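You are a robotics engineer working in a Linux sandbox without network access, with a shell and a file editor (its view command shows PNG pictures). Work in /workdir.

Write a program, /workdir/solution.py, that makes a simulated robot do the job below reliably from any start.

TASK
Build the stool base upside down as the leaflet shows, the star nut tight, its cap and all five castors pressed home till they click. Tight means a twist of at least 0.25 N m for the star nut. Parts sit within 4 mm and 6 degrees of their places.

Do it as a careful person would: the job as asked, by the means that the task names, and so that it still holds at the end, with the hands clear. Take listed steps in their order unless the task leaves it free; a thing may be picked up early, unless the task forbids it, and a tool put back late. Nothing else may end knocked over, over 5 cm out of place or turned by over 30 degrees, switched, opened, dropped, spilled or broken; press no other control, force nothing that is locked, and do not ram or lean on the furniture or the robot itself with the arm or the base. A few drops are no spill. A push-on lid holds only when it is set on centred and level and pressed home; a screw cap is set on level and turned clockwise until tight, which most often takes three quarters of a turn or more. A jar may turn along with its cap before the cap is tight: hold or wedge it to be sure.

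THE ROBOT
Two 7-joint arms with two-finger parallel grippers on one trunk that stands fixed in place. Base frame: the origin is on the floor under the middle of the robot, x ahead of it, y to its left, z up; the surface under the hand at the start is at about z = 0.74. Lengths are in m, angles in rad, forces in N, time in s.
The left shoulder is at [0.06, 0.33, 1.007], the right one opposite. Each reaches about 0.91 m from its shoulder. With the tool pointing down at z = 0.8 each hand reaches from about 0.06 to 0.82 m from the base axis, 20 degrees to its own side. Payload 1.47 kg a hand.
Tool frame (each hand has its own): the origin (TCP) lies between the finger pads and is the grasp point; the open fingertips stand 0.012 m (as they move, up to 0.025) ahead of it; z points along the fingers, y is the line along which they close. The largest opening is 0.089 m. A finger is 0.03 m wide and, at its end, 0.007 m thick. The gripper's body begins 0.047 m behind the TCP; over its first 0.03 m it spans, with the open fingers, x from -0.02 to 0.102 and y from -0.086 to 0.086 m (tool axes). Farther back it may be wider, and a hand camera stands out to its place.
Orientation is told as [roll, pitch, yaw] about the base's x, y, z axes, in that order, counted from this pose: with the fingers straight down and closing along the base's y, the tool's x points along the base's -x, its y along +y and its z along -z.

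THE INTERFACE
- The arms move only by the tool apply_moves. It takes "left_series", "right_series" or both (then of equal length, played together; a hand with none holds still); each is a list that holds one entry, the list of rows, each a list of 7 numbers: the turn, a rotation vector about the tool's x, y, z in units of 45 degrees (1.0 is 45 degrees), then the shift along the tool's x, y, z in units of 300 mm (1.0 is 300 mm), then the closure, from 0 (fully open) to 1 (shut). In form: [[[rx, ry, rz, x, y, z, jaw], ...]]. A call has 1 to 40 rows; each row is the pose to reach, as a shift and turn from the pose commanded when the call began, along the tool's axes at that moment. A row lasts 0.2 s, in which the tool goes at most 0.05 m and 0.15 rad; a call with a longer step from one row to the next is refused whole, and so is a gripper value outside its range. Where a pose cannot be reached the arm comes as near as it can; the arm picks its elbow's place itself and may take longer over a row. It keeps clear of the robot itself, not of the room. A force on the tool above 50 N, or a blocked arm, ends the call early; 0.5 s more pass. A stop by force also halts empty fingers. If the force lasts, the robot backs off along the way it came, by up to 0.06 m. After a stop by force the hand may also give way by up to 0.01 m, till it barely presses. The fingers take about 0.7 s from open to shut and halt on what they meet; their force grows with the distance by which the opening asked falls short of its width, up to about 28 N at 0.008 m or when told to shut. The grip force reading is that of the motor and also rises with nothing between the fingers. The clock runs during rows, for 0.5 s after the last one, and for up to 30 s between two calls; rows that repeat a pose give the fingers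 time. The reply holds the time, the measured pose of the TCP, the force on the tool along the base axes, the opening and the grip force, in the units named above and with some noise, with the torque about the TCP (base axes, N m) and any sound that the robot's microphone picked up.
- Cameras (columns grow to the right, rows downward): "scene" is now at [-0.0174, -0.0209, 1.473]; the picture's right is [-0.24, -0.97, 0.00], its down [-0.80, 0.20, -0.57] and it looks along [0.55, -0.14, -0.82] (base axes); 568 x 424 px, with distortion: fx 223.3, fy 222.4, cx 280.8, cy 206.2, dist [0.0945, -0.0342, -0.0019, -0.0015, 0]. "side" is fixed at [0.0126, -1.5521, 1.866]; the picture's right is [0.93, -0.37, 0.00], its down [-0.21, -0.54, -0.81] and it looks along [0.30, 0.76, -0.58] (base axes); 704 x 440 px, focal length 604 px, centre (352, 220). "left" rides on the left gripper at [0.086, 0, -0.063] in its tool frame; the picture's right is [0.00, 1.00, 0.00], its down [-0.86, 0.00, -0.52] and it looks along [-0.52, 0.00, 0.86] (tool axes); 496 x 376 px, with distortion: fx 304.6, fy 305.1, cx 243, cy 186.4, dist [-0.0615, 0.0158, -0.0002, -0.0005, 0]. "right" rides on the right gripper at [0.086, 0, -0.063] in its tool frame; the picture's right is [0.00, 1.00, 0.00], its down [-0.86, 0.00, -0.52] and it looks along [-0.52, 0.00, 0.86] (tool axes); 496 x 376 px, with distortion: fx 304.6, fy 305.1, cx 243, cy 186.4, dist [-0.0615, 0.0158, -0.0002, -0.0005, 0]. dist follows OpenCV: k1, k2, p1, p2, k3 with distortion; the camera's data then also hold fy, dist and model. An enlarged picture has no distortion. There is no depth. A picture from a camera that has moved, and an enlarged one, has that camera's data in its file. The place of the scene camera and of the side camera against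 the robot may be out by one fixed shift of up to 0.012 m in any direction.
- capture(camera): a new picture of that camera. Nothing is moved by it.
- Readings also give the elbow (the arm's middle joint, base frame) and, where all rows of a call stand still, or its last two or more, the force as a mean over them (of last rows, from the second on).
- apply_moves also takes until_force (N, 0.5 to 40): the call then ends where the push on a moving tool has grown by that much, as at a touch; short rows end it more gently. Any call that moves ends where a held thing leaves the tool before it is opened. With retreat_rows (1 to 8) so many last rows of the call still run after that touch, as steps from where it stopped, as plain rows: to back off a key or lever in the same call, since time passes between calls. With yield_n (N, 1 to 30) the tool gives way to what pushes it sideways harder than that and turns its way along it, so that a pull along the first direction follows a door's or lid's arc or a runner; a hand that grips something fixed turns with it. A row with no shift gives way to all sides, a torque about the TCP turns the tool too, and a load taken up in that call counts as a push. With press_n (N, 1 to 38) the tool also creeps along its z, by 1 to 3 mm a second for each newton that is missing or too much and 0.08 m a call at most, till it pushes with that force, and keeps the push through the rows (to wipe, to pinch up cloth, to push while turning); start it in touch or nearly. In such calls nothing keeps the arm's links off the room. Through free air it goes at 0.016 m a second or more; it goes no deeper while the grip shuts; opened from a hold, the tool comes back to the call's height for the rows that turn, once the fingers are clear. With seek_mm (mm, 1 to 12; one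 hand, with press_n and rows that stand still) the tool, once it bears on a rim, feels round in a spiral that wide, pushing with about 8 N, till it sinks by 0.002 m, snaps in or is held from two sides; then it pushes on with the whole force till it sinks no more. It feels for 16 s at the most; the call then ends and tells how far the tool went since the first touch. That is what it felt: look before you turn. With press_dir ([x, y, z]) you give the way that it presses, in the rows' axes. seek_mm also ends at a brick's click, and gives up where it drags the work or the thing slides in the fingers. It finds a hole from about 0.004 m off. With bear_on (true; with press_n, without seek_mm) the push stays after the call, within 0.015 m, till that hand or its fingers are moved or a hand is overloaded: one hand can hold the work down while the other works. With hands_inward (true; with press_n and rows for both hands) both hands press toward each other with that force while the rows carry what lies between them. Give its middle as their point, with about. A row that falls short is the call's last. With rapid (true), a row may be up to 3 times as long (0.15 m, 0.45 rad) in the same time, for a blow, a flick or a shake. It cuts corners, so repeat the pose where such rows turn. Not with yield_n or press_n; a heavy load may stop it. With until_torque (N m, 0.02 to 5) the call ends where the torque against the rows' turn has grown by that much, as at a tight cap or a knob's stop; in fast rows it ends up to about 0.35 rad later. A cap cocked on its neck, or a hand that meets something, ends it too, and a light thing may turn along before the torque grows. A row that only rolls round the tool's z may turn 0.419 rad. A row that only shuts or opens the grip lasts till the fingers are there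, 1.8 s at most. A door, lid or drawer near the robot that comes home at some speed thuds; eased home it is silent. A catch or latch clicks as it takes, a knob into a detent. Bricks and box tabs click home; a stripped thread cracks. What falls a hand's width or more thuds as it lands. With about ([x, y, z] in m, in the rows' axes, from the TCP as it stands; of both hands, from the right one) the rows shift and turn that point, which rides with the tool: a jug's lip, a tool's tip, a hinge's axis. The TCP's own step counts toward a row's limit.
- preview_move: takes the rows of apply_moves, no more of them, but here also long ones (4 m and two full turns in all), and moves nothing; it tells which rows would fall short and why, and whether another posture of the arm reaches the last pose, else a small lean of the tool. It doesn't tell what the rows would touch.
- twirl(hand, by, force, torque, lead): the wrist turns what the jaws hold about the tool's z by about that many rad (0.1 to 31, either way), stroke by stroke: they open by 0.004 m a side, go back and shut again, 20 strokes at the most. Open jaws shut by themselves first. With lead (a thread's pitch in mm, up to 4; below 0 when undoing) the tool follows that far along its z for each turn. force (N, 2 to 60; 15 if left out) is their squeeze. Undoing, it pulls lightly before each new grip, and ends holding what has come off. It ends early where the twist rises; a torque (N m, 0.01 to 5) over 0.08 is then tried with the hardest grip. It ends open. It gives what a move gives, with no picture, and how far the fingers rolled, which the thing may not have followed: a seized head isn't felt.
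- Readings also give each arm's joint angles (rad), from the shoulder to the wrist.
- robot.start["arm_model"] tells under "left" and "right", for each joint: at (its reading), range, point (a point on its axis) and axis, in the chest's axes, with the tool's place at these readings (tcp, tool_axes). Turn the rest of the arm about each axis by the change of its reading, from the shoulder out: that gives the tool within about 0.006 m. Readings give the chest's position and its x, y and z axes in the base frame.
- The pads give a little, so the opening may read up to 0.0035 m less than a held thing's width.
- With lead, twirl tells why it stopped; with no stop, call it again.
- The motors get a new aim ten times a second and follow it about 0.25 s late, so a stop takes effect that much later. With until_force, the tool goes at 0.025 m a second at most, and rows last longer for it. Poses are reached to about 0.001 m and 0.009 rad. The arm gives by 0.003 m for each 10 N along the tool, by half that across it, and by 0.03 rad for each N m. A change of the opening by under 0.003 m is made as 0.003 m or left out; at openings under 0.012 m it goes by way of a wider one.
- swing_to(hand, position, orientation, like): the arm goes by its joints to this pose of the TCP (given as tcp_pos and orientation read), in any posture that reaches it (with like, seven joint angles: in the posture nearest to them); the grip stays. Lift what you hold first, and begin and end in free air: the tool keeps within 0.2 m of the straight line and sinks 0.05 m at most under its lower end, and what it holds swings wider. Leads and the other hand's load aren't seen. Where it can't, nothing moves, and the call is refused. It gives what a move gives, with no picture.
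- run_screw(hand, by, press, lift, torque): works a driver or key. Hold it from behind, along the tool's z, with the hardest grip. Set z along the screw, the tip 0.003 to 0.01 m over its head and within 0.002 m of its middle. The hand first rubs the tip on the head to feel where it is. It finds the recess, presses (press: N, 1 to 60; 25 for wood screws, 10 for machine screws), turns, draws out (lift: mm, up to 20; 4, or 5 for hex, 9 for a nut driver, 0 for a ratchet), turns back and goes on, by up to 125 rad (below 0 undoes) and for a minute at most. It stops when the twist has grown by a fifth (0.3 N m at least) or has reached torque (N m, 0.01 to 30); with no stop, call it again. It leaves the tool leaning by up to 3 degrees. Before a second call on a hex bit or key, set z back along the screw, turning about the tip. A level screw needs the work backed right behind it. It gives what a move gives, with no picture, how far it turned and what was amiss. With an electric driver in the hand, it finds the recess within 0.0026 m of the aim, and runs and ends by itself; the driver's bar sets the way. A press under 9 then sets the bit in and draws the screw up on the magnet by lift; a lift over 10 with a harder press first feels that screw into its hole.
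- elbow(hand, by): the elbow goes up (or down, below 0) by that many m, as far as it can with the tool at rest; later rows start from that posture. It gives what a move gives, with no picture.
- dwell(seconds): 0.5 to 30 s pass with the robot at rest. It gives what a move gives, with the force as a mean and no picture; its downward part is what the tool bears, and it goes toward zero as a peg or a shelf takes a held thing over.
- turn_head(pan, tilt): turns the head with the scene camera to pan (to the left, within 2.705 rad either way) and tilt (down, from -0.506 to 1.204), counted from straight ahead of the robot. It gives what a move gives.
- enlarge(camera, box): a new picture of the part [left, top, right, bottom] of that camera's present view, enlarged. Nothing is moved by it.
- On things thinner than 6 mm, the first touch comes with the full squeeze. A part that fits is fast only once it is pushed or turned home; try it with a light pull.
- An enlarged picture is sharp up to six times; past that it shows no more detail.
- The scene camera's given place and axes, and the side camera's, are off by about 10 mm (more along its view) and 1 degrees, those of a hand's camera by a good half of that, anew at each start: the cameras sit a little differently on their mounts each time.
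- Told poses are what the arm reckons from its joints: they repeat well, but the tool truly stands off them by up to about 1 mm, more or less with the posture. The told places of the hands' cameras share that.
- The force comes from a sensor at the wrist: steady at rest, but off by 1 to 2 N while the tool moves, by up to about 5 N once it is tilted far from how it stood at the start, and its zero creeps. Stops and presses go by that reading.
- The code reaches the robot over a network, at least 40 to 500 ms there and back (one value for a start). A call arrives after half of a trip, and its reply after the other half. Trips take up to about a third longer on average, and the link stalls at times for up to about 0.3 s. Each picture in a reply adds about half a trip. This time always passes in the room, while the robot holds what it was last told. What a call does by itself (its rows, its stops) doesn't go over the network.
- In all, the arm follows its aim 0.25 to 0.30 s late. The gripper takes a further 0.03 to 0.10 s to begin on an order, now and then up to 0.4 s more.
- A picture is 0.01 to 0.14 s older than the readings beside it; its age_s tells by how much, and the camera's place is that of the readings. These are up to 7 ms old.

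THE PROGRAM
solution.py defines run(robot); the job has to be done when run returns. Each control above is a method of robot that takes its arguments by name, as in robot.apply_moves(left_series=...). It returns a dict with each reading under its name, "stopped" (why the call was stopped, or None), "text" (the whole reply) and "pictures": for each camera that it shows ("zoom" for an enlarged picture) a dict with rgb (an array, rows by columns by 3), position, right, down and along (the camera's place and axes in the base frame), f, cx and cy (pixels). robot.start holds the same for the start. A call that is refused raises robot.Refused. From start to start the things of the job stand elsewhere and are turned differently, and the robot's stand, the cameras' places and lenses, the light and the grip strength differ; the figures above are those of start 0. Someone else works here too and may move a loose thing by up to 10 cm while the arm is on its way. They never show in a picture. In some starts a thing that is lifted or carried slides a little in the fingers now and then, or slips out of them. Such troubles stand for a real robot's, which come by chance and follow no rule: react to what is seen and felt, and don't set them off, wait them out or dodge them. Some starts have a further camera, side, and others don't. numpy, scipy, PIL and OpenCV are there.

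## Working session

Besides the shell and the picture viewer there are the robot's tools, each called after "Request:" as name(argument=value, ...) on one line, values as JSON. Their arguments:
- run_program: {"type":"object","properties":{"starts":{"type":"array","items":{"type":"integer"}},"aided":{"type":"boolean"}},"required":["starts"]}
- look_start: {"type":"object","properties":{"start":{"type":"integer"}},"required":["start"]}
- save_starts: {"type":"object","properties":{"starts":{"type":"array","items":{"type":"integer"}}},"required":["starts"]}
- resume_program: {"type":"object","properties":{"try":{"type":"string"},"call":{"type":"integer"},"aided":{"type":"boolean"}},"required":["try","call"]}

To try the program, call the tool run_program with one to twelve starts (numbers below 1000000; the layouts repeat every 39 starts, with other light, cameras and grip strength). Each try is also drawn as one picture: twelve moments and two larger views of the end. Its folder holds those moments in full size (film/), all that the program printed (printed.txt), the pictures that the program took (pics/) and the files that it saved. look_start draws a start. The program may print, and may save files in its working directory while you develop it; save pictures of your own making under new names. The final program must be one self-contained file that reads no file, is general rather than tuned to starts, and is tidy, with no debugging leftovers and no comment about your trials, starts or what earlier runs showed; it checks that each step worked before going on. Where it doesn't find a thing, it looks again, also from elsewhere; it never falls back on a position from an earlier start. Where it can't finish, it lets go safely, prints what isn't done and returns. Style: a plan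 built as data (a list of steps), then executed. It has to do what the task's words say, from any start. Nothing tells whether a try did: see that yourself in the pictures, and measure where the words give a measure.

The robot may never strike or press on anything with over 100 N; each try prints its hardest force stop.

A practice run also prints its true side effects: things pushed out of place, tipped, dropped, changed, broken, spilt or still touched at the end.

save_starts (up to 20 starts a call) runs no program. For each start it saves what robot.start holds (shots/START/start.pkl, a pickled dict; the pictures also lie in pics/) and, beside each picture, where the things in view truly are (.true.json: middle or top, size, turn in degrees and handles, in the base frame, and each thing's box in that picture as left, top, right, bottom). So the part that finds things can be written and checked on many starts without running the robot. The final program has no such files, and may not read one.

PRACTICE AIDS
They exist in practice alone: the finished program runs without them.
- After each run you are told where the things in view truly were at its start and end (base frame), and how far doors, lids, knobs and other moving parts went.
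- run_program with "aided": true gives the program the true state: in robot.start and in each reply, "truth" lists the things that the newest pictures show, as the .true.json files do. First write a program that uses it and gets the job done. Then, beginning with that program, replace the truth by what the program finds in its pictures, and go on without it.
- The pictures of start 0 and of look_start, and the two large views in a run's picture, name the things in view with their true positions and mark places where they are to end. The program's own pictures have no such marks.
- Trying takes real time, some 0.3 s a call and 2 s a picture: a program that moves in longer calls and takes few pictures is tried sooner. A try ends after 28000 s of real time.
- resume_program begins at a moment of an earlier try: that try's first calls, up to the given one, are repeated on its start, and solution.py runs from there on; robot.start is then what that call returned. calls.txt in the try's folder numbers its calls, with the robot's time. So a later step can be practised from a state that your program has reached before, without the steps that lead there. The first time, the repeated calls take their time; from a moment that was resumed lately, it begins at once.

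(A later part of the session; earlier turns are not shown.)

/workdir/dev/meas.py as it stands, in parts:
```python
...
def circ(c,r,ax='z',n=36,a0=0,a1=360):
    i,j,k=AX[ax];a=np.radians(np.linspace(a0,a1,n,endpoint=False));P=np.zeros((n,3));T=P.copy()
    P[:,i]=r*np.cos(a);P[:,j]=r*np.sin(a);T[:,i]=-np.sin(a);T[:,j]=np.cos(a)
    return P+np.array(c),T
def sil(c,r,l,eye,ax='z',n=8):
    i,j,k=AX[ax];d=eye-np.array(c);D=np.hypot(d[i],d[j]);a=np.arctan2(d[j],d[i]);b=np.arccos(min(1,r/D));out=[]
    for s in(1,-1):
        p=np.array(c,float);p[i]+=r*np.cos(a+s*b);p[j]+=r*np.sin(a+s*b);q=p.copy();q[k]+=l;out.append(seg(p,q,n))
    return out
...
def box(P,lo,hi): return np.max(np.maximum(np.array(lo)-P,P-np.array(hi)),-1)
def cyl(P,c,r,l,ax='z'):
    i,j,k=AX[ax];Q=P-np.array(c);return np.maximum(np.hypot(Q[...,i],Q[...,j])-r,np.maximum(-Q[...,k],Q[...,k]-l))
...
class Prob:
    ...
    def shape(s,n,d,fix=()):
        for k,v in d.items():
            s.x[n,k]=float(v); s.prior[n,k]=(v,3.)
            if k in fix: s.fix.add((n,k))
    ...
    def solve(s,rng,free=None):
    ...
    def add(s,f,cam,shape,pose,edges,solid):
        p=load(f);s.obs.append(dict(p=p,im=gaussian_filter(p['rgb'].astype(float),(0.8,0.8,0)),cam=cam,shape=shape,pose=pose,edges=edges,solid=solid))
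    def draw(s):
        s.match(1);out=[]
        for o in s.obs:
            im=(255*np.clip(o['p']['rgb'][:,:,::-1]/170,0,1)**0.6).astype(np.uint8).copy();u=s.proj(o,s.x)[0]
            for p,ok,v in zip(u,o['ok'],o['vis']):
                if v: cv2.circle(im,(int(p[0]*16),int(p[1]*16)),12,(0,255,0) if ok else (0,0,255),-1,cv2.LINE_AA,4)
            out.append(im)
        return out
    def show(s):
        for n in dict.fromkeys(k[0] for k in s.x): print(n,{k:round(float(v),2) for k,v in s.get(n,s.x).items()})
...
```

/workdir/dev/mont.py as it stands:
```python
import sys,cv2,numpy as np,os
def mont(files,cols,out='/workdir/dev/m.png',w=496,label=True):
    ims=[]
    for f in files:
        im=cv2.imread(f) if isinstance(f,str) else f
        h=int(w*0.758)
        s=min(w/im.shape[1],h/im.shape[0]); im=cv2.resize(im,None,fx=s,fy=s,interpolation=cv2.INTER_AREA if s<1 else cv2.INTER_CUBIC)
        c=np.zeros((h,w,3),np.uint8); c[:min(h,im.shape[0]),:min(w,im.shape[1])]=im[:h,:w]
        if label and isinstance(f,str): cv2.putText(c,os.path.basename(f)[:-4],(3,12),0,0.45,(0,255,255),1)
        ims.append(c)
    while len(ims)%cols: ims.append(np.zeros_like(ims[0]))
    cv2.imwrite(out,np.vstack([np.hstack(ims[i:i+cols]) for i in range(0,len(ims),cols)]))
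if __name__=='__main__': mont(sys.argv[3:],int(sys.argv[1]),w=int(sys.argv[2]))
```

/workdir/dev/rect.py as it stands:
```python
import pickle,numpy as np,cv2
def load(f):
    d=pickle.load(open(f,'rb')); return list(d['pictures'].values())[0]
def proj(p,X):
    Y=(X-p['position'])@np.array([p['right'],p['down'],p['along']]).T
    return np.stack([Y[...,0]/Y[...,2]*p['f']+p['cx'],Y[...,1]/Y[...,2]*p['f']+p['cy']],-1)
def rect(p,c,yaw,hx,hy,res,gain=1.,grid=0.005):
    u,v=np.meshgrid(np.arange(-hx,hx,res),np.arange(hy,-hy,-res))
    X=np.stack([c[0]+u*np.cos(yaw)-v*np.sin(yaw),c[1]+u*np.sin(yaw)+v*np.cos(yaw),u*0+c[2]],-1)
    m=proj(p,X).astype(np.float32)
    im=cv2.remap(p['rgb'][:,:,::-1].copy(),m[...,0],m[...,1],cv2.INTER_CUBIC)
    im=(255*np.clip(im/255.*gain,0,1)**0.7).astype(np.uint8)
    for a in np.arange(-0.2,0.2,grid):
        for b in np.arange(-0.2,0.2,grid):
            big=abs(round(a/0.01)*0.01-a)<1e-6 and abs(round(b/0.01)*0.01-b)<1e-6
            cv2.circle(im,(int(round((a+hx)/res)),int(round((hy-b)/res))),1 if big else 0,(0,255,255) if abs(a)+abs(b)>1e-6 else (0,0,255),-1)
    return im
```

View /workdir/dev/m.png

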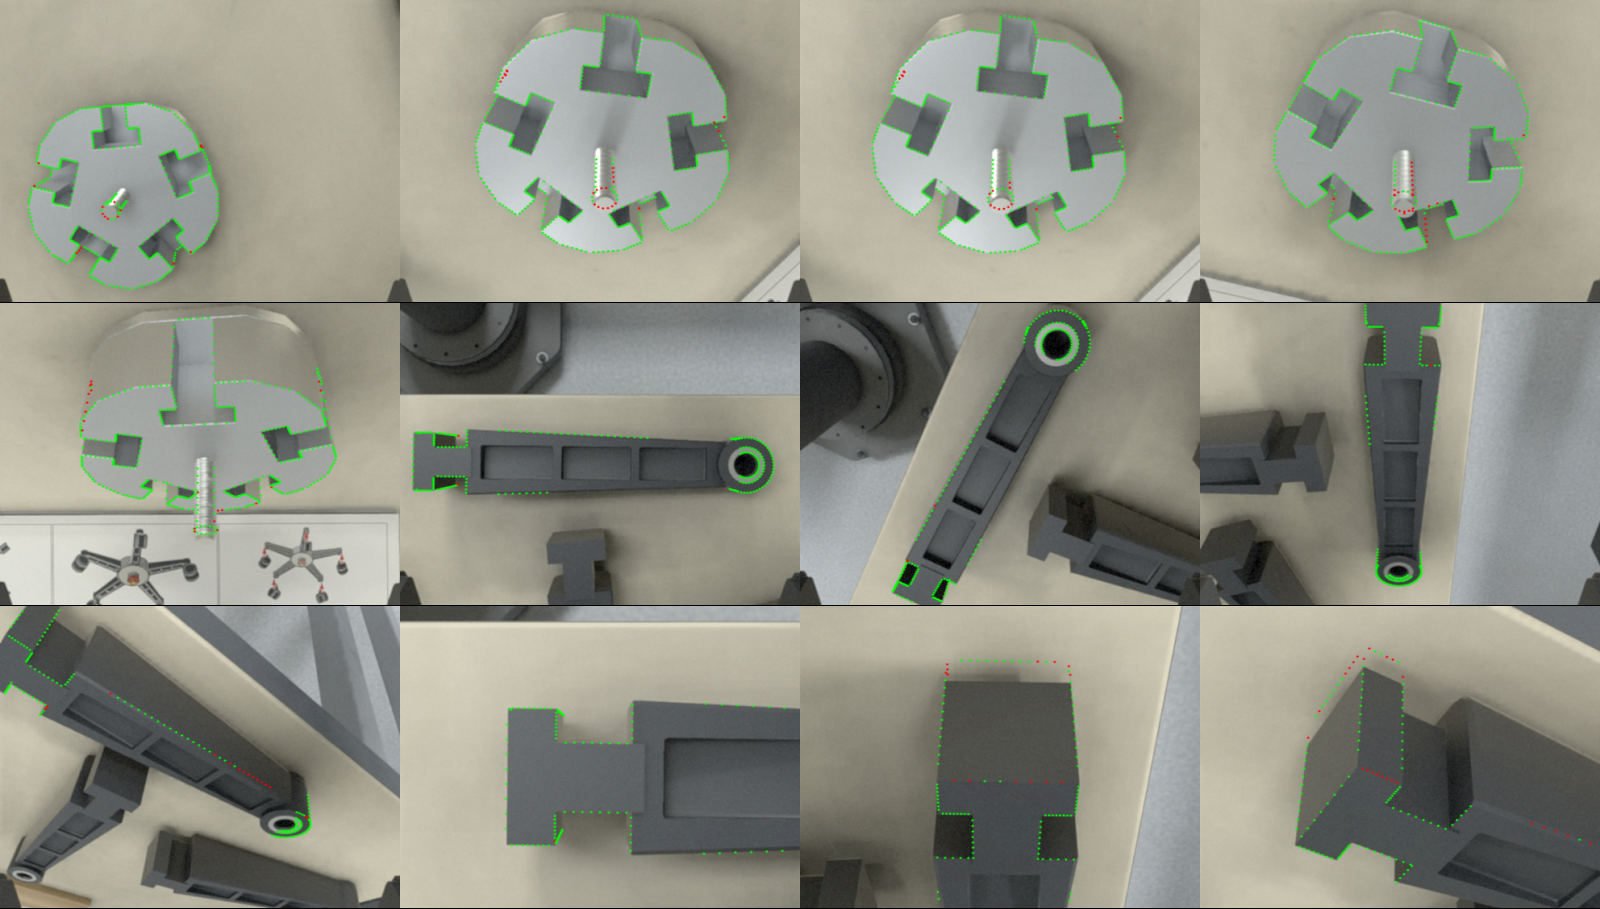

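```bash
cd /workdir/dev; cat > meas2.py <<'E'
from meas import *
import meas
from mont import mont
def legS(s,P):
    t=(P[...,0]-s['xb'])/(64-s['xb'])
    b=np.maximum.reduce([box(P,[s['xb'],-99,3],[70,99,99]),abs(P[...,1])-(s['w0']+(s['w1']-s['w0'])*t-0.5),P[...,2]-(s['Hb']+(s['Hb1']-s['Hb'])*t-.3)])
    return np.minimum.reduce([box(P,[s['x0'],-s['hw'],s['zt']],[s['x1'],s['hw'],s['H']]),box(P,[s['x0'],-s['nw'],s['zt']],[s['xb'],s['nw'],s['H']]),b,cyl(P,[s['xs'],0,0],s['rb'],s['Hs'])])
def plate(s,eye): return [circ([0,0,s['t']],s['R'],n=60),circ([0,0,0],s['R'],n=60),circ([0,0,s['H']],s['rb']),circ([0,0,s['t']],s['rb']),circ([0,0,s['H']],s['rh'],n=20)]+sil([0,0,s['t']],s['rb'],10,eye)
def plateS(s,P): return np.minimum(cyl(P,[0,0,0],s['R'],s['t']),cyl(P,[0,0,0],s['rb'],s['H']))
def wash(s,eye): return [circ([0,0,s['t']],s['R']),circ([0,0,0],s['R']),circ([0,0,s['t']],s['rh'],n=20)]
def washS(s,P): return cyl(P,[0,0,0],s['R'],s['t'])
def cas(s,eye):
    # lying: wheel axis z, stem along +x, offset +y
    E=[circ([0,0,s['zi']],s['ri'],n=48),circ([0,0,s['zo']],s['R'],n=36,a0=125,a1=330),circ([0,0,s['zm']],s['R'],n=30,a0=125,a1=330),circ([0,0,s['zl']],s['R'],n=30,a0=125,a1=330)]
    E+=sil([s['xc']+2,s['off'],24],s['rs'],10,eye,'x')+sil([s['xt']-6,s['off'],24],s['rr'],3,eye,'x',4)+[circ([s['xt'],s['off'],24],s['rt'],'x',16),circ([s['xc'],s['off'],24],s['rc'],'x',24)]+sil([s['xc']-8,s['off'],24],s['rb'],7,eye,'x')
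    E+=[circ([0,0,s['zh']],s['rh'],n=30,a0=-35,a1=100)]
    return E
def casS(s,P): return np.minimum.reduce([cyl(P,[0,0,2],24.5,42),cyl(P,[0,s['off'],24],s['rb']-.3,s['xc']-1,'x'),cyl(P,[0,s['off'],24],s['rs']-.3,s['xt']-1,'x')])
D='../runs/005_start2/';P=Prob()
P.shape('cl',dict(x=1,y=-5.6,z=3.8,a=-.2,b=-.3,c=-.3))
P.shape('hub',dict(r0=30.6,r1=41.5,ro=56,nw=7.5,hw=14.4,fy=20,R=61,H=38,fl=6,rs=4.6,rt=4.2,top=76),fix=['top','H'])
P.shape('ph',dict(x=600,y=18,z=740,yaw=113))
P.shape('leg',dict(x0=-89,x1=-79,xb=-63.4,nw=7.1,hw=14,w0=16,w1=11.5,H=38,Hb=37.5,Hb1=26,zt=6,wb0=16,wb1=11.5,zb0=4,zb1=4,xs=75,Hs=30,rb=14,ro=9,ri=6.4),fix=['x0','H'])
P.shape('pl',dict(x=335.6,y=310.6,z=740,yaw=89.3))
P.shape('wash',dict(R=15,t=2.5,rh=5.5));P.shape('pw',dict(x=667,y=254,z=758,yaw=0),fix=['yaw'])
for i in range(5): P.add(D+f'hub{i}.pkl','cl','hub','ph',hub,hubS)
for n in ['leg0','leg1','leg2','leg3']+[f'legT{i}' for i in range(4)]+[f'legS{i}' for i in range(3)]: P.add(D+n+'.pkl','cl','leg','pl',leg,legS)
for i in range(3): P.add(D+f'wash{i}.pkl','cl','wash','pw',wash,washS)
for r in(2,2,1.5,1,1,0.7): print(P.solve(r))
P.show(); o=P.draw(); A=[o[i] for i in(3,5,8,12,15,17)]
P=Prob()
P.shape('cr',dict(x=0,y=0,z=0,a=0,b=0,c=0))
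P.shape('hub',dict(r0=30.6,r1=41.5,ro=56,nw=7.5,hw=14.4,fy=20,R=61,H=38,fl=6,rs=4.6,rt=4.2,top=76))
P.shape('plate',dict(R=54,t=3,H=13,rb=18,rh=5.3),fix=['R']);P.shape('pp',dict(x=693,y=-369,z=740,yaw=0),fix=['yaw','z'])
P.shape('cas',dict(zi=47,ri=19,zo=44,R=25,zm=33,zl=15,xc=31,off=18,rs=4.5,xt=53,rr=5,rt=3,rc=7,rb=8,zh=44,rh=26.5),fix=['xt'])
P.shape('pc',dict(x=498,y=-150,z=740,yaw=104),fix=['z'])
P.add(D+'cas0.pkl','cr','cas','pc',cas,casS)
for i in range(1,5): P.add(D+f'cas{i}.pkl','cr','cas','pc',cas,casS)
for i in range(2): P.add(D+f'plate{i}.pkl','cr','plate','pp',plate,plateS)
P.x['pc','x']=498+14*np.cos(np.radians(-76));P.x['pc','y']=-150+14*np.sin(np.radians(-76))
import sys
B=P.draw()
for r in(8,6,5,4,3,2): print(P.solve(r,['cr','pc']))
for r in(3,2,1.5,1,1,0.7): print(P.solve(r))
P.show(); mont(A+B[:1]+P.draw(),5,w=330)
E
python3 meas2.py
```

```text
0.1017862157415802
0.09682556115959372
0.09377894682193583
0.08974922200616298
0.08972760600655014
0.08566784920651266
cl {'x': 0.95, 'y': -5.55, 'z': 3.86, 'a': -0.19, 'b': -0.28, 'c': -0.29}
hub {'r0': 30.62, 'r1': 41.5, 'ro': 55.96, 'nw': 7.5, 'hw': 14.43, 'fy': 20.0, 'R': 60.96, 'H': 38.0, 'fl': 5.91, 'rs': 3.74, 'rt': 3.81, 'top': 76.0}
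ph {'x': 599.95, 'y': 18.07, 'z': 739.74, 'yaw': 112.83}
leg {'x0': -89.0, 'x1': -78.97, 'xb': -63.35, 'nw': 7.08, 'hw': 14.0, 'w0': 16.03, 'w1': 11.97, 'H': 38.0, 'Hb': 36.99, 'Hb1': 24.7, 'zt': 7.57, 'wb0': 13.08, 'wb1': 13.34, 'zb0': 0.04, 'zb1': 6.42, 'xs': 75.09, 'Hs': 29.9, 'rb': 13.83, 'ro': 9.03, 'ri': 6.36}
pl {'x': 335.63, 'y': 310.61, 'z': 740.17, 'yaw': 89.27}
wash {'R': 15.0, 't': 1.84, 'rh': 5.58}
pw {'x': 667.58, 'y': 254.35, 'z': 758.44, 'yaw': 0.0}
0.7962245630502172
0.5617596505469518
0.5214529064895179
0.48448768315117974
0.44643387246246524
0.3830261859296459
0.1810447621207728
0.16425775585660776
0.146400201818352
0.12287496004902425
0.1143473175232704
0.10802752913284265
cr {'x': 1.98, 'y': 4.99, 'z': -16.1, 'a': 0.5, 'b': 0.31, 'c': -0.64}
hub {'r0': 30.6, 'r1': 41.5, 'ro': 56.0, 'nw': 7.5, 'hw': 14.4, 'fy': 20.0, 'R': 61.0, 'H': 38.0, 'fl': 6.0, 'rs': 4.6, 'rt': 4.2, 'top': 76.0}
plate {'R': 54.0, 't': 2.46, 'H': 12.46, 'rb': 19.71, 'rh': 5.53}
pp {'x': 693.16, 'y': -368.25, 'z': 740.0, 'yaw': 0.0}
cas {'zi': 47.53, 'ri': 19.66, 'zo': 45.62, 'R': 25.16, 'zm': 34.79, 'zl': 16.53, 'xc': 31.33, 'off': 17.0, 'rs': 5.05, 'xt': 53.0, 'rr': 5.11, 'rt': 3.35, 'rc': 8.01, 'rb': 9.4, 'zh': 45.34, 'rh': 25.31}
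pc {'x': 501.62, 'y': -163.18, 'z': 740.0, 'yaw': 103.23}
```

View /workdir/dev/m.png

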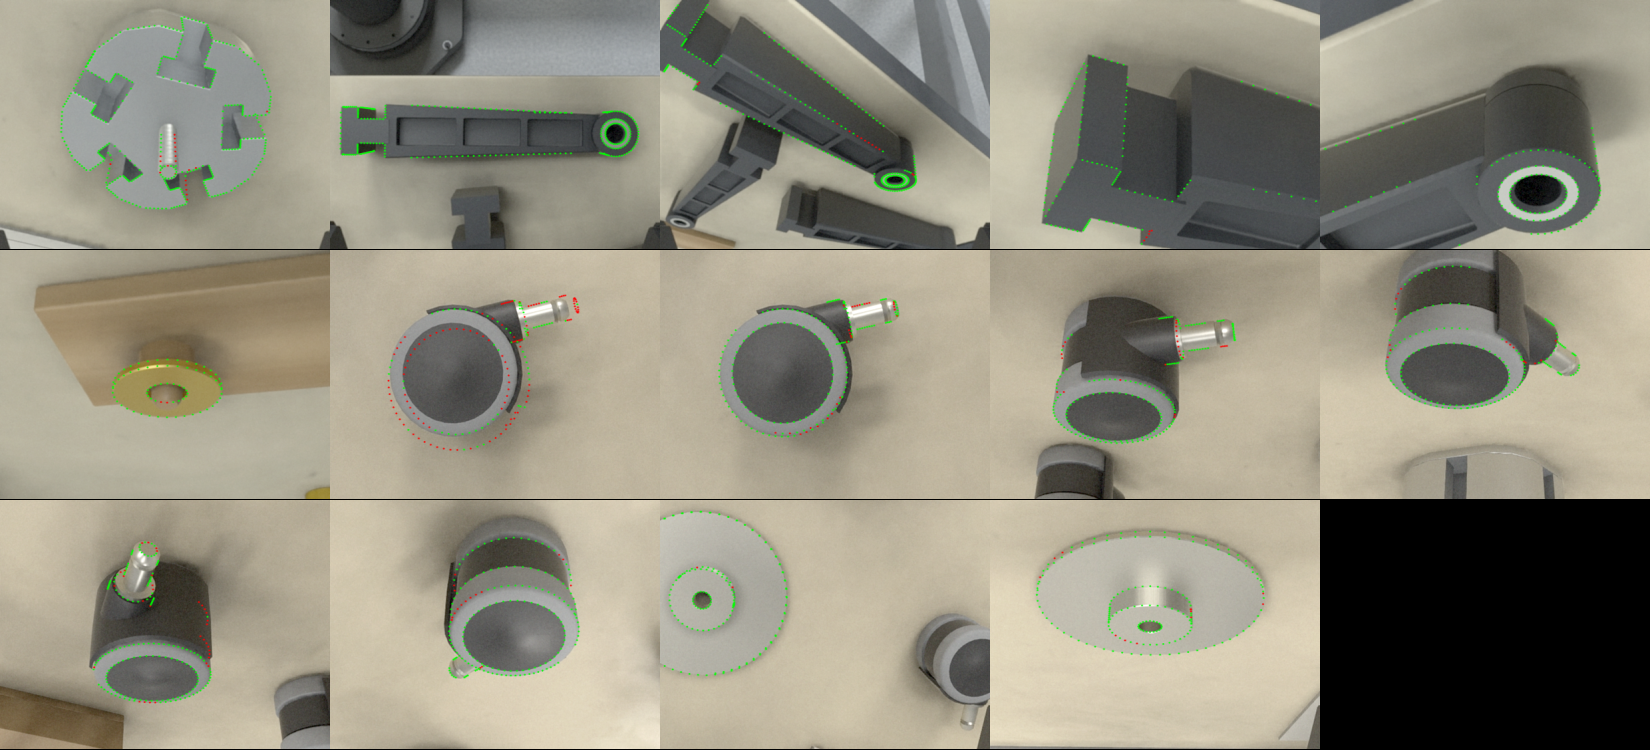

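```bash
cd /workdir/dev
mkdir -p src; cat > src/10_head.py <<'E'
"""Builds the stool base upside down: legs, clamp plate, washer, star nut, cap, castors.

The hand cameras survey the bench and are calibrated on the hub.  Every part is located by fitting the
edges of its model to pictures, on the bench and again in the fingers.  The job is a list of steps
(PLAN); each step is checked before the next one begins.  Lengths are in metres unless marked as mm.
"""
import itertools
from dataclasses import dataclass, field

import cv2
import numpy as np
from scipy.spatial import ConvexHull
from scipy.spatial.transform import Rotation

MM = 0.001
DEG = np.pi / 180
HANDS = ("left", "right")
X, Y, Z = np.eye(3)


class Trouble(Exception):
    """A step did not work as planned."""


# ---------------------------------------------------------------------------------------------- poses

def turn(axis, angle=1.0):
    """The pose that turns about an axis through the origin."""
    pose = np.eye(4)
    pose[:3, :3] = cv2.Rodrigues(np.asarray(axis, float) * angle)[0]
    return pose


def shift(x=0.0, y=0.0, z=0.0):
    pose = np.eye(4)
    pose[:3, 3] = x, y, z
    return pose


def frame(origin, x, y, z):
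    pose = np.eye(4)
    pose[:3] = np.column_stack([x, y, z, origin])
    return pose


def inv(pose):
    return np.linalg.inv(pose)


def carry(pose, points):
    """The points as moved by a pose."""
    return np.asarray(points) @ pose[:3, :3].T + pose[:3, 3]


def length(vectors):
    return np.linalg.norm(vectors, axis=-1)


def unit(vectors):
    return vectors / (length(vectors)[..., None] + 1e-12)


def rotvec(pose):
    return Rotation.from_matrix(pose[..., :3, :3]).as_rotvec()


def heading(vector):
    return np.arctan2(vector[1], vector[0])


def wrap(angle, period=2 * np.pi):
    return (angle + period / 2) % period - period / 2


def tilt_of(pose):
    """The angle between a pose's z and straight up."""
    return np.arccos(np.clip(pose[2, 2], -1, 1))


def lifted(pose, height):
    return shift(z=height) @ pose


def apart(a, b):
    return length(a[:3, 3] - b[:3, 3])


def swing(source, target):
    """The shortest turn that takes one direction to another."""
    axis = np.cross(source, target)
    if length(axis) < 1e-9:
        axis = np.cross(source, [0.36, 0.48, 0.8])
    return turn(unit(axis), np.arccos(np.clip(np.dot(source, target), -1, 1)))


def turned_at(pose, rotation, point):
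    """The pose after a turn about a point, both given in the base frame."""
    return shift(*point) @ rotation @ shift(*-np.asarray(point)) @ pose


def nudged(pose, step):
    """The pose after a small shift and turn along its own axes."""
    return pose @ shift(*step[:3]) @ turn(step[3:])


def difference(a, b):
    """The shift and turn, along the axes of pose a, that lead to pose b."""
    step = inv(a) @ b
    return np.concatenate([step[:3, 3], rotvec(step)])


E
cat > src/40_arms.py <<'E'
# ----------------------------------------------------------------------------------------------- arms

FINGERS_DOWN = turn(Y, np.pi)
EASY_POSTURE = np.array([0.5, 0.3, -0.15, 1.5, 0.0, 1.2, 0.0])
POSTURE_WEIGHT = np.array([0.0, 0.0, 1.0, 0.0, 0.25, 0.0, 0.0])


class Chain:
    """The joints of one arm; works on many postures at once."""

    def __init__(self, start, hand):
        model = start["arm_model"][hand]
        chest = frame(start["chest position"], *np.array(start["chest axes"]))
        self.zero = np.array(model["at"])
        self.low, self.high = np.array(model["range"]).T
        self.points = carry(chest, model["point"])
        self.axes = unit(np.array(model["axis"]) @ chest[:3, :3].T)
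        self.tool = chest @ frame(model["tcp"], *np.array(model["tool_axes"]))
        self.tool[:3, :3] = Rotation.from_matrix(self.tool[:3, :3]).as_matrix()

    def forward(self, joints):
        """Tool poses, and a point and the direction of each joint's axis."""
        poses = np.tile(np.eye(4), (len(joints), 1, 1))
        points, axes = [], []
        for point, axis, angles in zip(self.points, self.axes, (joints - self.zero).T):
            points.append(poses[:, :3, :3] @ point + poses[:, :3, 3])
            axes.append(poses[:, :3, :3] @ axis)
            link = np.tile(np.eye(4), (len(joints), 1, 1))
            link[:, :3, :3] = Rotation.from_rotvec(angles[:, None] * axis).as_matrix()
            link[:, :3, 3] = point - link[:, :3, :3] @ point
            poses = poses @ link
        return poses @ self.tool, np.stack(points, 1), np.stack(axes, 1)

    def descend(self, goals, joints, rounds, margin):
        """Damped least squares from the given postures; tells which of them arrive."""
        for k in range(rounds + 1):
            poses, points, axes = self.forward(joints)
            error = np.hstack([goals[:, :3, 3] - poses[:, :3, 3],
                               0.25 * rotvec(goals[:, :3, :3] @ poses[:, :3, :3].transpose(0, 2, 1))])
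            if k == rounds:
                return joints, length(error) < 1.5 * MM
            jacobian = np.concatenate([np.cross(axes, poses[:, None, :3, 3] - points), 0.25 * axes], 2)
            ease = 0.3 * POSTURE_WEIGHT * (EASY_POSTURE - joints) * (k < rounds - 5)
            error -= np.einsum("nji,nj->ni", jacobian, ease)
            square = jacobian.transpose(0, 2, 1) @ jacobian + 4e-4 * np.eye(6)
            step = ease + (jacobian @ np.linalg.solve(square, error[..., None]))[..., 0]
            step *= np.minimum(1, 0.6 / (np.abs(step).max(1, keepdims=True) + 1e-9))
            joints = np.clip(joints + step, self.low + margin, self.high - margin)

    def solve(self, goals):
        """The easiest posture for each goal, and its strain (infinite where it is out of reach)."""
        goals = np.asarray(goals)
        seeds = np.tile(EASY_POSTURE, (3 * len(goals), 1))
        seeds[:, 6] = np.tile([-2.1, 0.0, 2.1], len(goals))
        joints, arrived = self.descend(np.repeat(goals, 3, 0), seeds, 24, 0.12)
        strain = np.where(arrived, self.strain(joints), np.inf).reshape(-1, 3)
        best = np.arange(len(goals)), strain.argmin(1)
        return joints.reshape(-1, 3, 7)[best], strain[best]

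    def strain(self, joints):
        """Grows near the ends of the joints' ranges, with a stretched elbow and with a twisted arm."""
        room = np.minimum(joints - self.low, self.high - joints)
        cramped = (np.clip(1 - room / 0.5, 0, 1) ** 2).sum(1)
        stretched = np.clip(1 - (joints[:, 3] - 0.4) / 0.6, 0, 2) ** 2
        return cramped + 2 * stretched + 0.3 * (POSTURE_WEIGHT * (joints - EASY_POSTURE) ** 2).sum(1)


E
cat > exp_lib.py <<'E'
import pickle
CAMERA = frame([0.086, 0, -0.063], Y, [-0.8557, 0, -0.5175], [-0.5175, 0, 0.8557])
class A:
    def __init__(s,robot,hand): s.r=robot; s.h=hand; s.chain=Chain(robot.start,hand); s.last=robot.start; s.jaw=0.
    @property
    def pose(s):
        T=np.eye(4);T[:3,:3]=Rotation.from_euler('xyz',s.last[s.h+'_orientation']).as_matrix();return shift(*s.last[s.h+'_tcp_pos'])@T@FINGERS_DOWN
    def swing(s,T):
        q,st=s.chain.solve([T]);t0=s.last['t']
        o=Rotation.from_matrix((T@FINGERS_DOWN)[:3,:3]).as_euler('xyz')
        try: s.last=s.r.swing_to(hand=s.h,position=T[:3,3].tolist(),orientation=o.tolist(),like=q[0].tolist())
        except s.r.Refused as e: print('REFUSED',e,st,q.round(2)); return False
        print('swing',s.h,round(s.last['t']-t0,1),st.round(2),np.round(q[0],2),np.round(np.array(s.last[s.h+'_joint angles'])-q[0],2),(difference(T,s.pose)*1000).round(1),s.last['stopped']); return True
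    def go(s,T,gap=None,speed=0.04,hold=1,**kw):
        if gap is not None: s.jaw=float(np.clip(1-gap/0.0889,0,1))
        d=difference(s.pose,T);n=int(max(1,np.ceil(length(d[:3])/speed),np.ceil(length(d[3:])/0.12)))
        rows=[(d[3:]*min(k/n,1)/(np.pi/4)).tolist()+(d[:3]*min(k/n,1)/0.3).tolist()+[s.jaw] for k in range(1,n+1+hold)]
        s.last=s.r.apply_moves(**{s.h+'_series':[rows]},**kw); return s.last
    def grip(s,gap):
        s.jaw=float(np.clip(1-gap/0.0889,0,1)); s.last=s.r.apply_moves(**{s.h+'_series':[[[0]*6+[s.jaw]]*2]}); return s.last
    def shot(s,name,box=(0,0,496,376)):
        z=s.r.enlarge(camera=s.h,box=list(box)); z['pose']=s.last; pickle.dump(z,open(name+'.pkl','wb')); cv2.imwrite(name+'.png',z['pictures']['zoom']['rgb'][:,:,::-1])
    def say(s,tag):
        L=s.last;h=s.h
        extra=[l for l in L['text'].split('\n') if not l.startswith(('t:','left','right','chest','head'))]
        print(tag,L['t'],L[h+'_tcp_pos'],L[h+'_orientation'],'F',L[h+'_wrist_force'],'M',L[h+'_wrist_torque'],'gap',L[h+'_finger_gap'],L[h+'_grip_force'],L['stopped'],extra)
def tool_at(p,yaw,lean=0.):
    """yaw: heading of tool x (camera side); lean>0 tips the fingers toward the camera side"""
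    return shift(*p)@turn(Z,yaw+np.pi)@FINGERS_DOWN@turn(Y,lean)
def cam_at(target,dist,yaw,lean):
    T=tool_at([0,0,0],yaw,lean);C=T@CAMERA
    return shift(*(np.array(target)-dist*C[:3,2]-C[:3,3]))@T
E
cat > exp1.py <<'E'
def run(robot):
    L,R=A(robot,'left'),A(robot,'right')
    for a,g in((L,1),(R,-1)): a.swing(tool_at([0.3,g*0.55,1.05],g*0.3,20*DEG))
    for a,ys,g in((L,(0.42,0.12),1),(R,(-0.48,-0.18),-1)):
        for i,(x,y) in enumerate([(0.42,ys[0]),(0.70,ys[0]),(0.70,ys[1]),(0.42,ys[1])]):
            a.swing(cam_at([x,y,0.74],0.42,0,31*DEG)); a.go(a.pose); a.shot(f's_{a.h}{i}')
        a.swing(tool_at([0.3,g*0.55,1.05],g*0.3,20*DEG))
    # gripper pictures
    R.swing(tool_at([0.5,-0.15,1.05],np.pi,0)); 
    L.swing(cam_at([0.5,-0.15,1.09],0.3,90*DEG,-55*DEG)); L.go(L.pose); L.shot('g_side')
    R.swing(tool_at([0.5,-0.15,1.05],-np.pi/2,0))
    for gap in(0.0889,0.06,0.04,0.02,0):
        R.grip(gap); R.say('grip'); L.last=R.last; L.shot(f'g_{int(gap*1000)}',(124,94,372,282)); R.shot(f'own_{int(gap*1000)}')
    R.grip(0.0889); L.shot('g_front')
    for i in range(3): R.go(R.pose@shift(0.03,0.02,0.03),hold=i); R.say('mv'); R.last=robot.dwell(seconds=0.5); R.say('dw'); R.last=robot.dwell(seconds=1); R.say('dw')
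E
cat src/10_head.py src/40_arms.py exp_lib.py exp1.py > ../solution.py
```

```text
(no output)
```

Request:
run_program(starts=[5])

```text
start 5: the program ran to its end; ended at 81 s after 59 calls; force stops 0; side effects: none; picture: runs/006_start5/film.png
truly, at the start (base frame, m): base hub middle [0.604, 0.048, 0.778], turned -166.0 degrees; base leg middle [0.371, 0.406, 0.759], turned 87.0 degrees; base leg middle [0.441, 0.38, 0.759], turned -86.0 degrees; base leg middle [0.598, 0.162, 0.759], turned -4.0 degrees; base leg middle [0.516, 0.401, 0.759], turned 99.0 degrees; base leg middle [0.604, 0.304, 0.759], turned 77.0 degrees; clamp plate middle [0.618, -0.373, 0.747], turned 176.0 degrees; hub washer middle [0.684, 0.29, 0.759], turned -90.0 degrees; star nut middle [0.793, 0.44, 0.747], turned 29.0 degrees; thread cap middle [0.68, 0.48, 0.746], turned -137.0 degrees; grey castor middle [0.595, -0.094, 0.764], turned -28.0 degrees; grey castor middle [0.483, -0.49, 0.764], turned 172.0 degrees; grey castor middle [0.431, -0.036, 0.764], turned -114.0 degrees; grey castor middle [0.544, -0.202, 0.764], turned 5.0 degrees; grey castor middle [0.346, -0.387, 0.78], turned 15.0 degrees; castor block middle [0.438, -0.329, 0.754], turned -90.0 degrees
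truly, at the end (base frame, m): base hub middle [0.604, 0.048, 0.778], turned -166.0 degrees; base leg middle [0.371, 0.406, 0.759], turned 87.0 degrees; base leg middle [0.441, 0.38, 0.759], turned -86.0 degrees; base leg middle [0.598, 0.162, 0.759], turned -4.0 degrees; base leg middle [0.516, 0.401, 0.759], turned 99.0 degrees; base leg middle [0.604, 0.304, 0.759], turned 77.0 degrees; clamp plate middle [0.618, -0.373, 0.747], turned 176.0 degrees; hub washer middle [0.684, 0.29, 0.759], turned -90.0 degrees; star nut middle [0.793, 0.44, 0.747], turned 29.0 degrees; thread cap middle [0.68, 0.48, 0.746], turned -137.0 degrees; grey castor middle [0.595, -0.094, 0.764], turned -28.0 degrees; grey castor middle [0.483, -0.49, 0.764], turned 172.0 degrees; grey castor middle [0.431, -0.036, 0.764], turned -114.0 degrees; grey castor middle [0.544, -0.202, 0.764], turned 5.0 degrees; grey castor middle [0.346, -0.387, 0.78], turned 15.0 degrees; castor block middle [0.438, -0.329, 0.754], turned -90.0 degrees
0.2   0.68  0.4 ] [-0.02 -0.    0.02  0.   -0.    0.    0.  ] [-0.4  0.1 -0.4 -1.2 -2.1 -1.4] None
swing right 3.1 [0.02] [ 0.62 -0.81 -0.02  2.61 -0.4   0.92  0.78] [-0.03  0.    0.02  0.    0.03 -0.01 -0.03] [ 0.8 -0.4  0.7  1.4  1.9 -3.9] None
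swing right 2.7 [0.] [-0.55 -0.82 -0.23  2.56 -0.03  1.07 -0.42] [-0. -0. -0.  0. -0. -0. -0.] [ 0.1  0.6 -0.3 -1.5  3.9 -1.3] None
swing right 3.5 [0.16] [ 0.54 -0.01 -0.15  1.82 -0.    1.34 -2.75] [-0.13  0.01  0.13 -0.01  0.    0.01 -0.  ] [-0.6  0.9 -0.5  0.   3.  -2. ] None
swing left 23.8 [0.07] [ 0.41 -0.1  -0.18  1.93  0.99  1.23  1.49] [-0.05 -0.    0.05  0.    0.   -0.    0.  ] [-0.4 -0.4  0.2 -0.3  3.9 -1.6] None
swing right 10.9 [0.] [ 0.54 -0.01 -0.15  1.82 -0.    1.34  1.96] [-0.2  0.   0.2 -0.   0.  -0.  -0. ] [-0.2 -0.5 -0.6  2.   2.  -3.2] None
grip 56.3 [0.5005, -0.1499, 1.0507] [-0.002, 0.002, 1.574] F [0.2, -0.1, -0.3] M [0.01, 0.04, -0.01] gap 0.0889 0.0 None []
grip 58.6 [0.5005, -0.1499, 1.0507] [-0.002, 0.002, 1.574] F [-0.1, -0.1, 0.0] M [0.02, -0.01, -0.01] gap 0.06 0.1 None []
grip 60.9 [0.5005, -0.1499, 1.0507] [-0.002, 0.002, 1.574] F [-0.1, 0.0, 0.0] M [0.0, -0.01, -0.01] gap 0.0399 0.1 None []
grip 63.2 [0.5005, -0.1499, 1.0506] [-0.002, 0.002, 1.574] F [0.1, -0.2, 0.1] M [0.03, 0.01, -0.01] gap 0.0201 0.1 None []
grip 65.4 [0.5005, -0.1499, 1.0506] [-0.002, 0.002, 1.574] F [-0.1, 0.1, 0.0] M [-0.02, -0.01, -0.01] gap 0.0 22.7 None []
mv 69.3 [0.48, -0.1797, 1.0202] [-0.004, 0.002, 1.574] F [0.2, 0.0, 0.2] M [0.0, 0.03, 0.0] gap 0.0889 0.0 None []
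dw 70.5 [0.4802, -0.1796, 1.0202] [-0.002, 0.002, 1.574] F [0.1, -0.2, 0.2] M [0.03, 0.03, 0.0] gap 0.0889 0.0 None []
dw 72.3 [0.4802, -0.1796, 1.0202] [-0.002, 0.002, 1.574] F [0.0, -0.3, 0.0] M [0.04, 0.01, 0.0] gap 0.0889 0.1 None []
mv 73.6 [0.4605, -0.2104, 0.9901] [-0.004, 0.002, 1.574] F [-0.1, -0.1, 0.0] M [0.01, 0.0, 0.0] gap 0.0889 0.2 None []
dw 74.8 [0.4606, -0.2101, 0.9902] [-0.002, 0.002, 1.574] F [0.1, 0.1, 0.0] M [-0.02, 0.02, 0.0] gap 0.0889 0.0 None []
dw 76.6 [0.4606, -0.2101, 0.9902] [-0.002, 0.002, 1.574] F [0.1, 0.2, 0.0] M [-0.03, 0.02, 0.0] gap 0.0889 0.0 None []
mv 78.2 [0.4399, -0.24, 0.9606] [-0.004, 0.002, 1.574] F [-0.2, 0.4, 0.0] M [-0.05, -0.03, -0.01] gap 0.0889 0.1 None []
dw 79.4 [0.44, -0.2399, 0.9606] [-0.002, 0.002, 1.574] F [0.1, 0.0, -0.2] M [0.0, 0.01, -0.01] gap 0.0889 0.0 None []
dw 81.1 [0.44, -0.2399, 0.9606] [-0.002, 0.002, 1.574] F [-0.1, 0.1, -0.1] M [-0.01, -0.01, 0.0] gap 0.0889 0.0 None []
```

```bash
cd /workdir/runs/006_start5; head -12 printed.txt | cut -c1-170; python3 ../../dev/mont.py 4 400 s_*.png g_side.png g_front.png g_40.png g_0.png own_88.png own_40.png own_20.png own_0.png
```

```text
swing left 3.1 [0.] [-0.55 -0.82 -0.23  2.56 -0.03  1.07 -0.42] [-0. -0. -0.  0. -0. -0.  0.] [-0.6 -0.2  0.1  0.5  1.9 -1.5] None
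swing right 6.4 [0.] [-0.55 -0.82 -0.23  2.56 -0.03  1.07 -0.42] [-0.  0.  0.  0. -0.  0.  0.] [-0.4  0.3 -0.1 -2.2 -2.1  3.4] None
swing left 4.7 [0.] [-0.17 -0.95 -0.16  2.69  0.02  0.88 -0.31] [ 0. -0.  0. -0. -0.  0.  0.] [ 0.3  0.8 -0.5  0.2 -0.1  1.4] None
swing left 2.4 [0.] [-0.02  0.06 -0.16  1.91  0.16  0.65 -0.27] [ 0.01  0.   -0.01 -0.    0.    0.    0.01] [ 0.3 -0.2  0.4  0.4 -2.  -5.7] None
swing left 3.0 [0.] [ 0.54  0.18 -0.17  1.75 -0.25  0.72  0.53] [-0.01  0.    0.01 -0.01 -0.    0.01 -0.01] [ 0.4 -1.   0.5  1.2 -4.   3.1] None
swing left 2.3 [0.02] [ 0.81 -0.65 -0.04  2.5  -0.49  0.95  1.  ] [-0.04 -0.    0.03  0.    0.03 -0.02 -0.02] [-0.4  0.   0.1 -4.8 -0.1  1.4] None
swing left 2.9 [0.] [-0.55 -0.82 -0.23  2.56 -0.03  1.07 -0.42] [ 0.  0. -0. -0. -0.  0.  0.] [-0.2 -0.5 -0.1 -0.8 -1.1 -3.4] None
swing right 18.4 [0.] [-0.3  -0.84 -0.23  2.62  0.11  0.86 -0.54] [-0.01  0.01  0.01 -0.    0.01  0.01 -0.01] [-0.4 -0.6  0.4 -2.3 -8.1  0.5] None
swing right 2.5 [0.] [-0.13  0.11 -0.16  1.84  0.26  0.68 -0.44] [-0.    0.    0.01  0.   -0.   -0.    0.  ] [ 0.3 -0.1  0.4 -1.2  1.9 -1.4] None
swing right 3.0 [0.] [ 0.44  0.11 -0.16  1.85 -0.2   0.68  0.4 ] [-0.02 -0.    0.02  0.   -0.    0.    0.  ] [-0.4  0.1 -0.4 -1.2 -2.1 -1.4] None
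swing right 3.1 [0.02] [ 0.62 -0.81 -0.02  2.61 -0.4   0.92  0.78] [-0.03  0.    0.02  0.    0.03 -0.01 -0.03] [ 0.8 -0.4  0.7  1.4  1.9 -3.9] None
swing right 2.7 [0.] [-0.55 -0.82 -0.23  2.56 -0.03  1.07 -0.42] [-0. -0. -0.  0. -0. -0. -0.] [ 0.1  0.6 -0.3 -1.5  3.9 -1.3] None
```

View /workdir/dev/m.png

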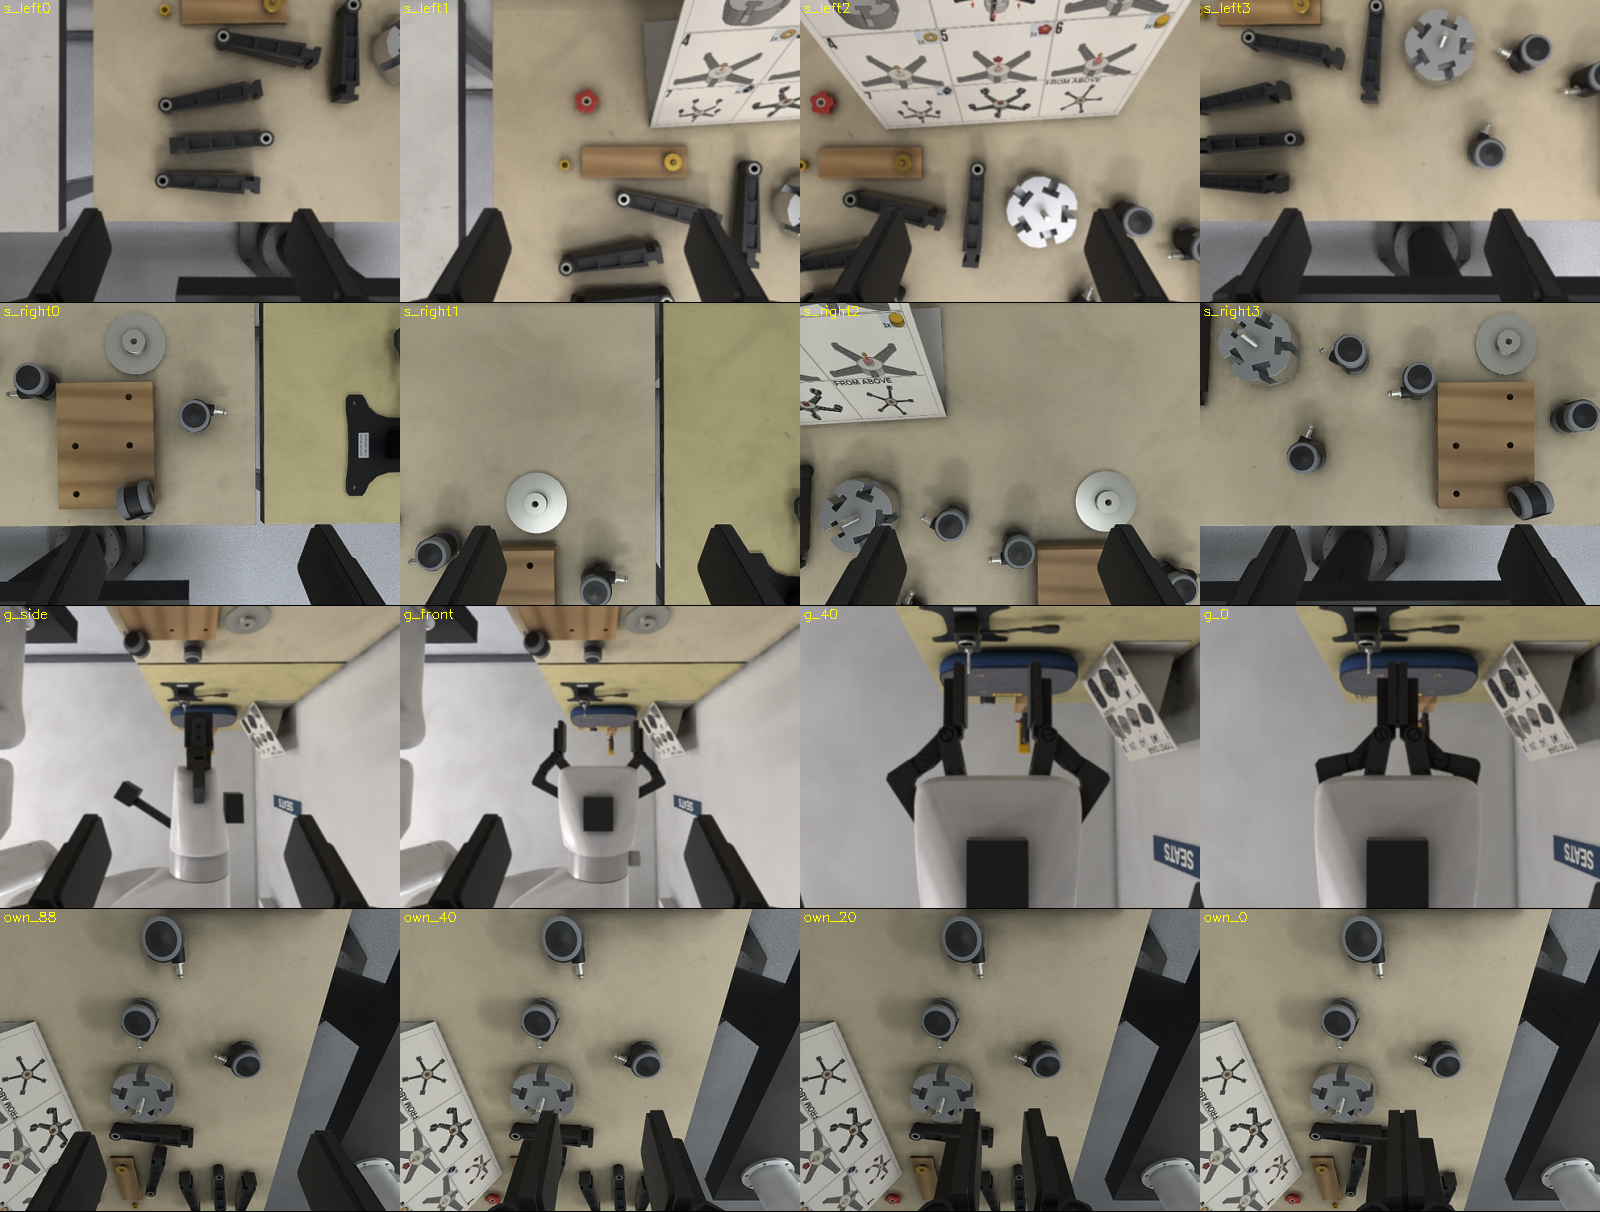

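```bash
cd /workdir/dev; cat > t.py <<'E'
exec(open('src/10_head.py').read()+open('src/40_arms.py').read()+open('exp_lib.py').read())
import glob
from rect import proj
D='../runs/006_start5/'
def tp(r,h):
    T=np.eye(4);T[:3,:3]=Rotation.from_euler('xyz',r[h+'_orientation']).as_matrix();return shift(*r[h+'_tcp_pos'])@T@FINGERS_DOWN
for f in sorted(glob.glob(D+'s_*.pkl'))+sorted(glob.glob(D+'own*.pkl'))[:2]:
    z=pickle.load(open(f,'rb'));h='left' if 'left' in f else 'right';p=z['pictures']['zoom']
    C=frame(p['position'],p['right'],p['down'],p['along'])
    print(f[-12:],(difference(tp(z['pose'],h)@CAMERA,C)*1000).round(1),p['f'],p['cx'],p['cy'])
out=[]
for n,T,ax in(('g_side',tool_at([0.5,-0.15,1.05],np.pi),0),('g_front',tool_at([0.5,-0.15,1.05],-np.pi/2),1),('g_40',tool_at([0.5,-0.15,1.05],-np.pi/2),1),('g_0',tool_at([0.5,-0.15,1.05],-np.pi/2),1)):
    p=pickle.load(open(D+n+'.pkl','rb'))['pictures']['zoom']
    a,b=np.meshgrid(np.arange(-0.11,0.11,0.0005),np.arange(-0.22,0.04,0.0005));P=np.zeros(a.shape+(3,));P[...,ax]=a;P[...,2]=b
    m=proj(p,carry(T,P)).astype(np.float32);im=cv2.remap(p['rgb'][:,:,::-1].copy(),m[...,0],m[...,1],cv2.INTER_CUBIC);im=(255*(im/255)**0.6).astype(np.uint8)
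    for i in range(0,520,20):
        for j in range(0,440,20): cv2.circle(im,(j,i),2 if (i,j)==(440,220) else 1 if (i-440)%100==0 or (j-220)%100==0 else 0,(0,0,255),-1)
    out.append(im)
cv2.imwrite('m.png',np.hstack(out))
E
python3 t.py
```

```text
/s_left0.pkl [ 0.1  0.4  0.1 -0.7 -0.   0.3] 288.8 242.3 185.7
/s_left1.pkl [ 0.5  0.5 -0.1 -0.2 -0.8 -1.3] 288.8 242.3 185.7
/s_left2.pkl [-0.2  0.6 -0.1 -1.1  0.3 -1.2] 288.8 242.3 185.7
/s_left3.pkl [ 0.1  0.7 -0.5  0.4 -0.5 -1.3] 288.8 242.3 185.7
s_right0.pkl [ 0.3 -0.3 -0.1 -0.5 -0.5 -1. ] 288.8 242.3 185.7
s_right1.pkl [ 0.3 -0.6  0.2  0.1 -0.7 -2.1] 288.8 242.3 185.7
s_right2.pkl [ 0.8 -0.5 -0.1  1.3 -0.  -1.4] 288.8 242.3 185.7
s_right3.pkl [ 0.4 -0.5  0.2 -0.5  0.4 -0.7] 288.8 242.3 185.7
t5/own_0.pkl [-0.2 -0.4 -0.3  0.3  0.2 -1.4] 288.8 242.3 185.7
5/own_20.pkl [-0.2 -0.4 -0.3  0.3  0.2 -1.4] 288.8 242.3 185.7
```

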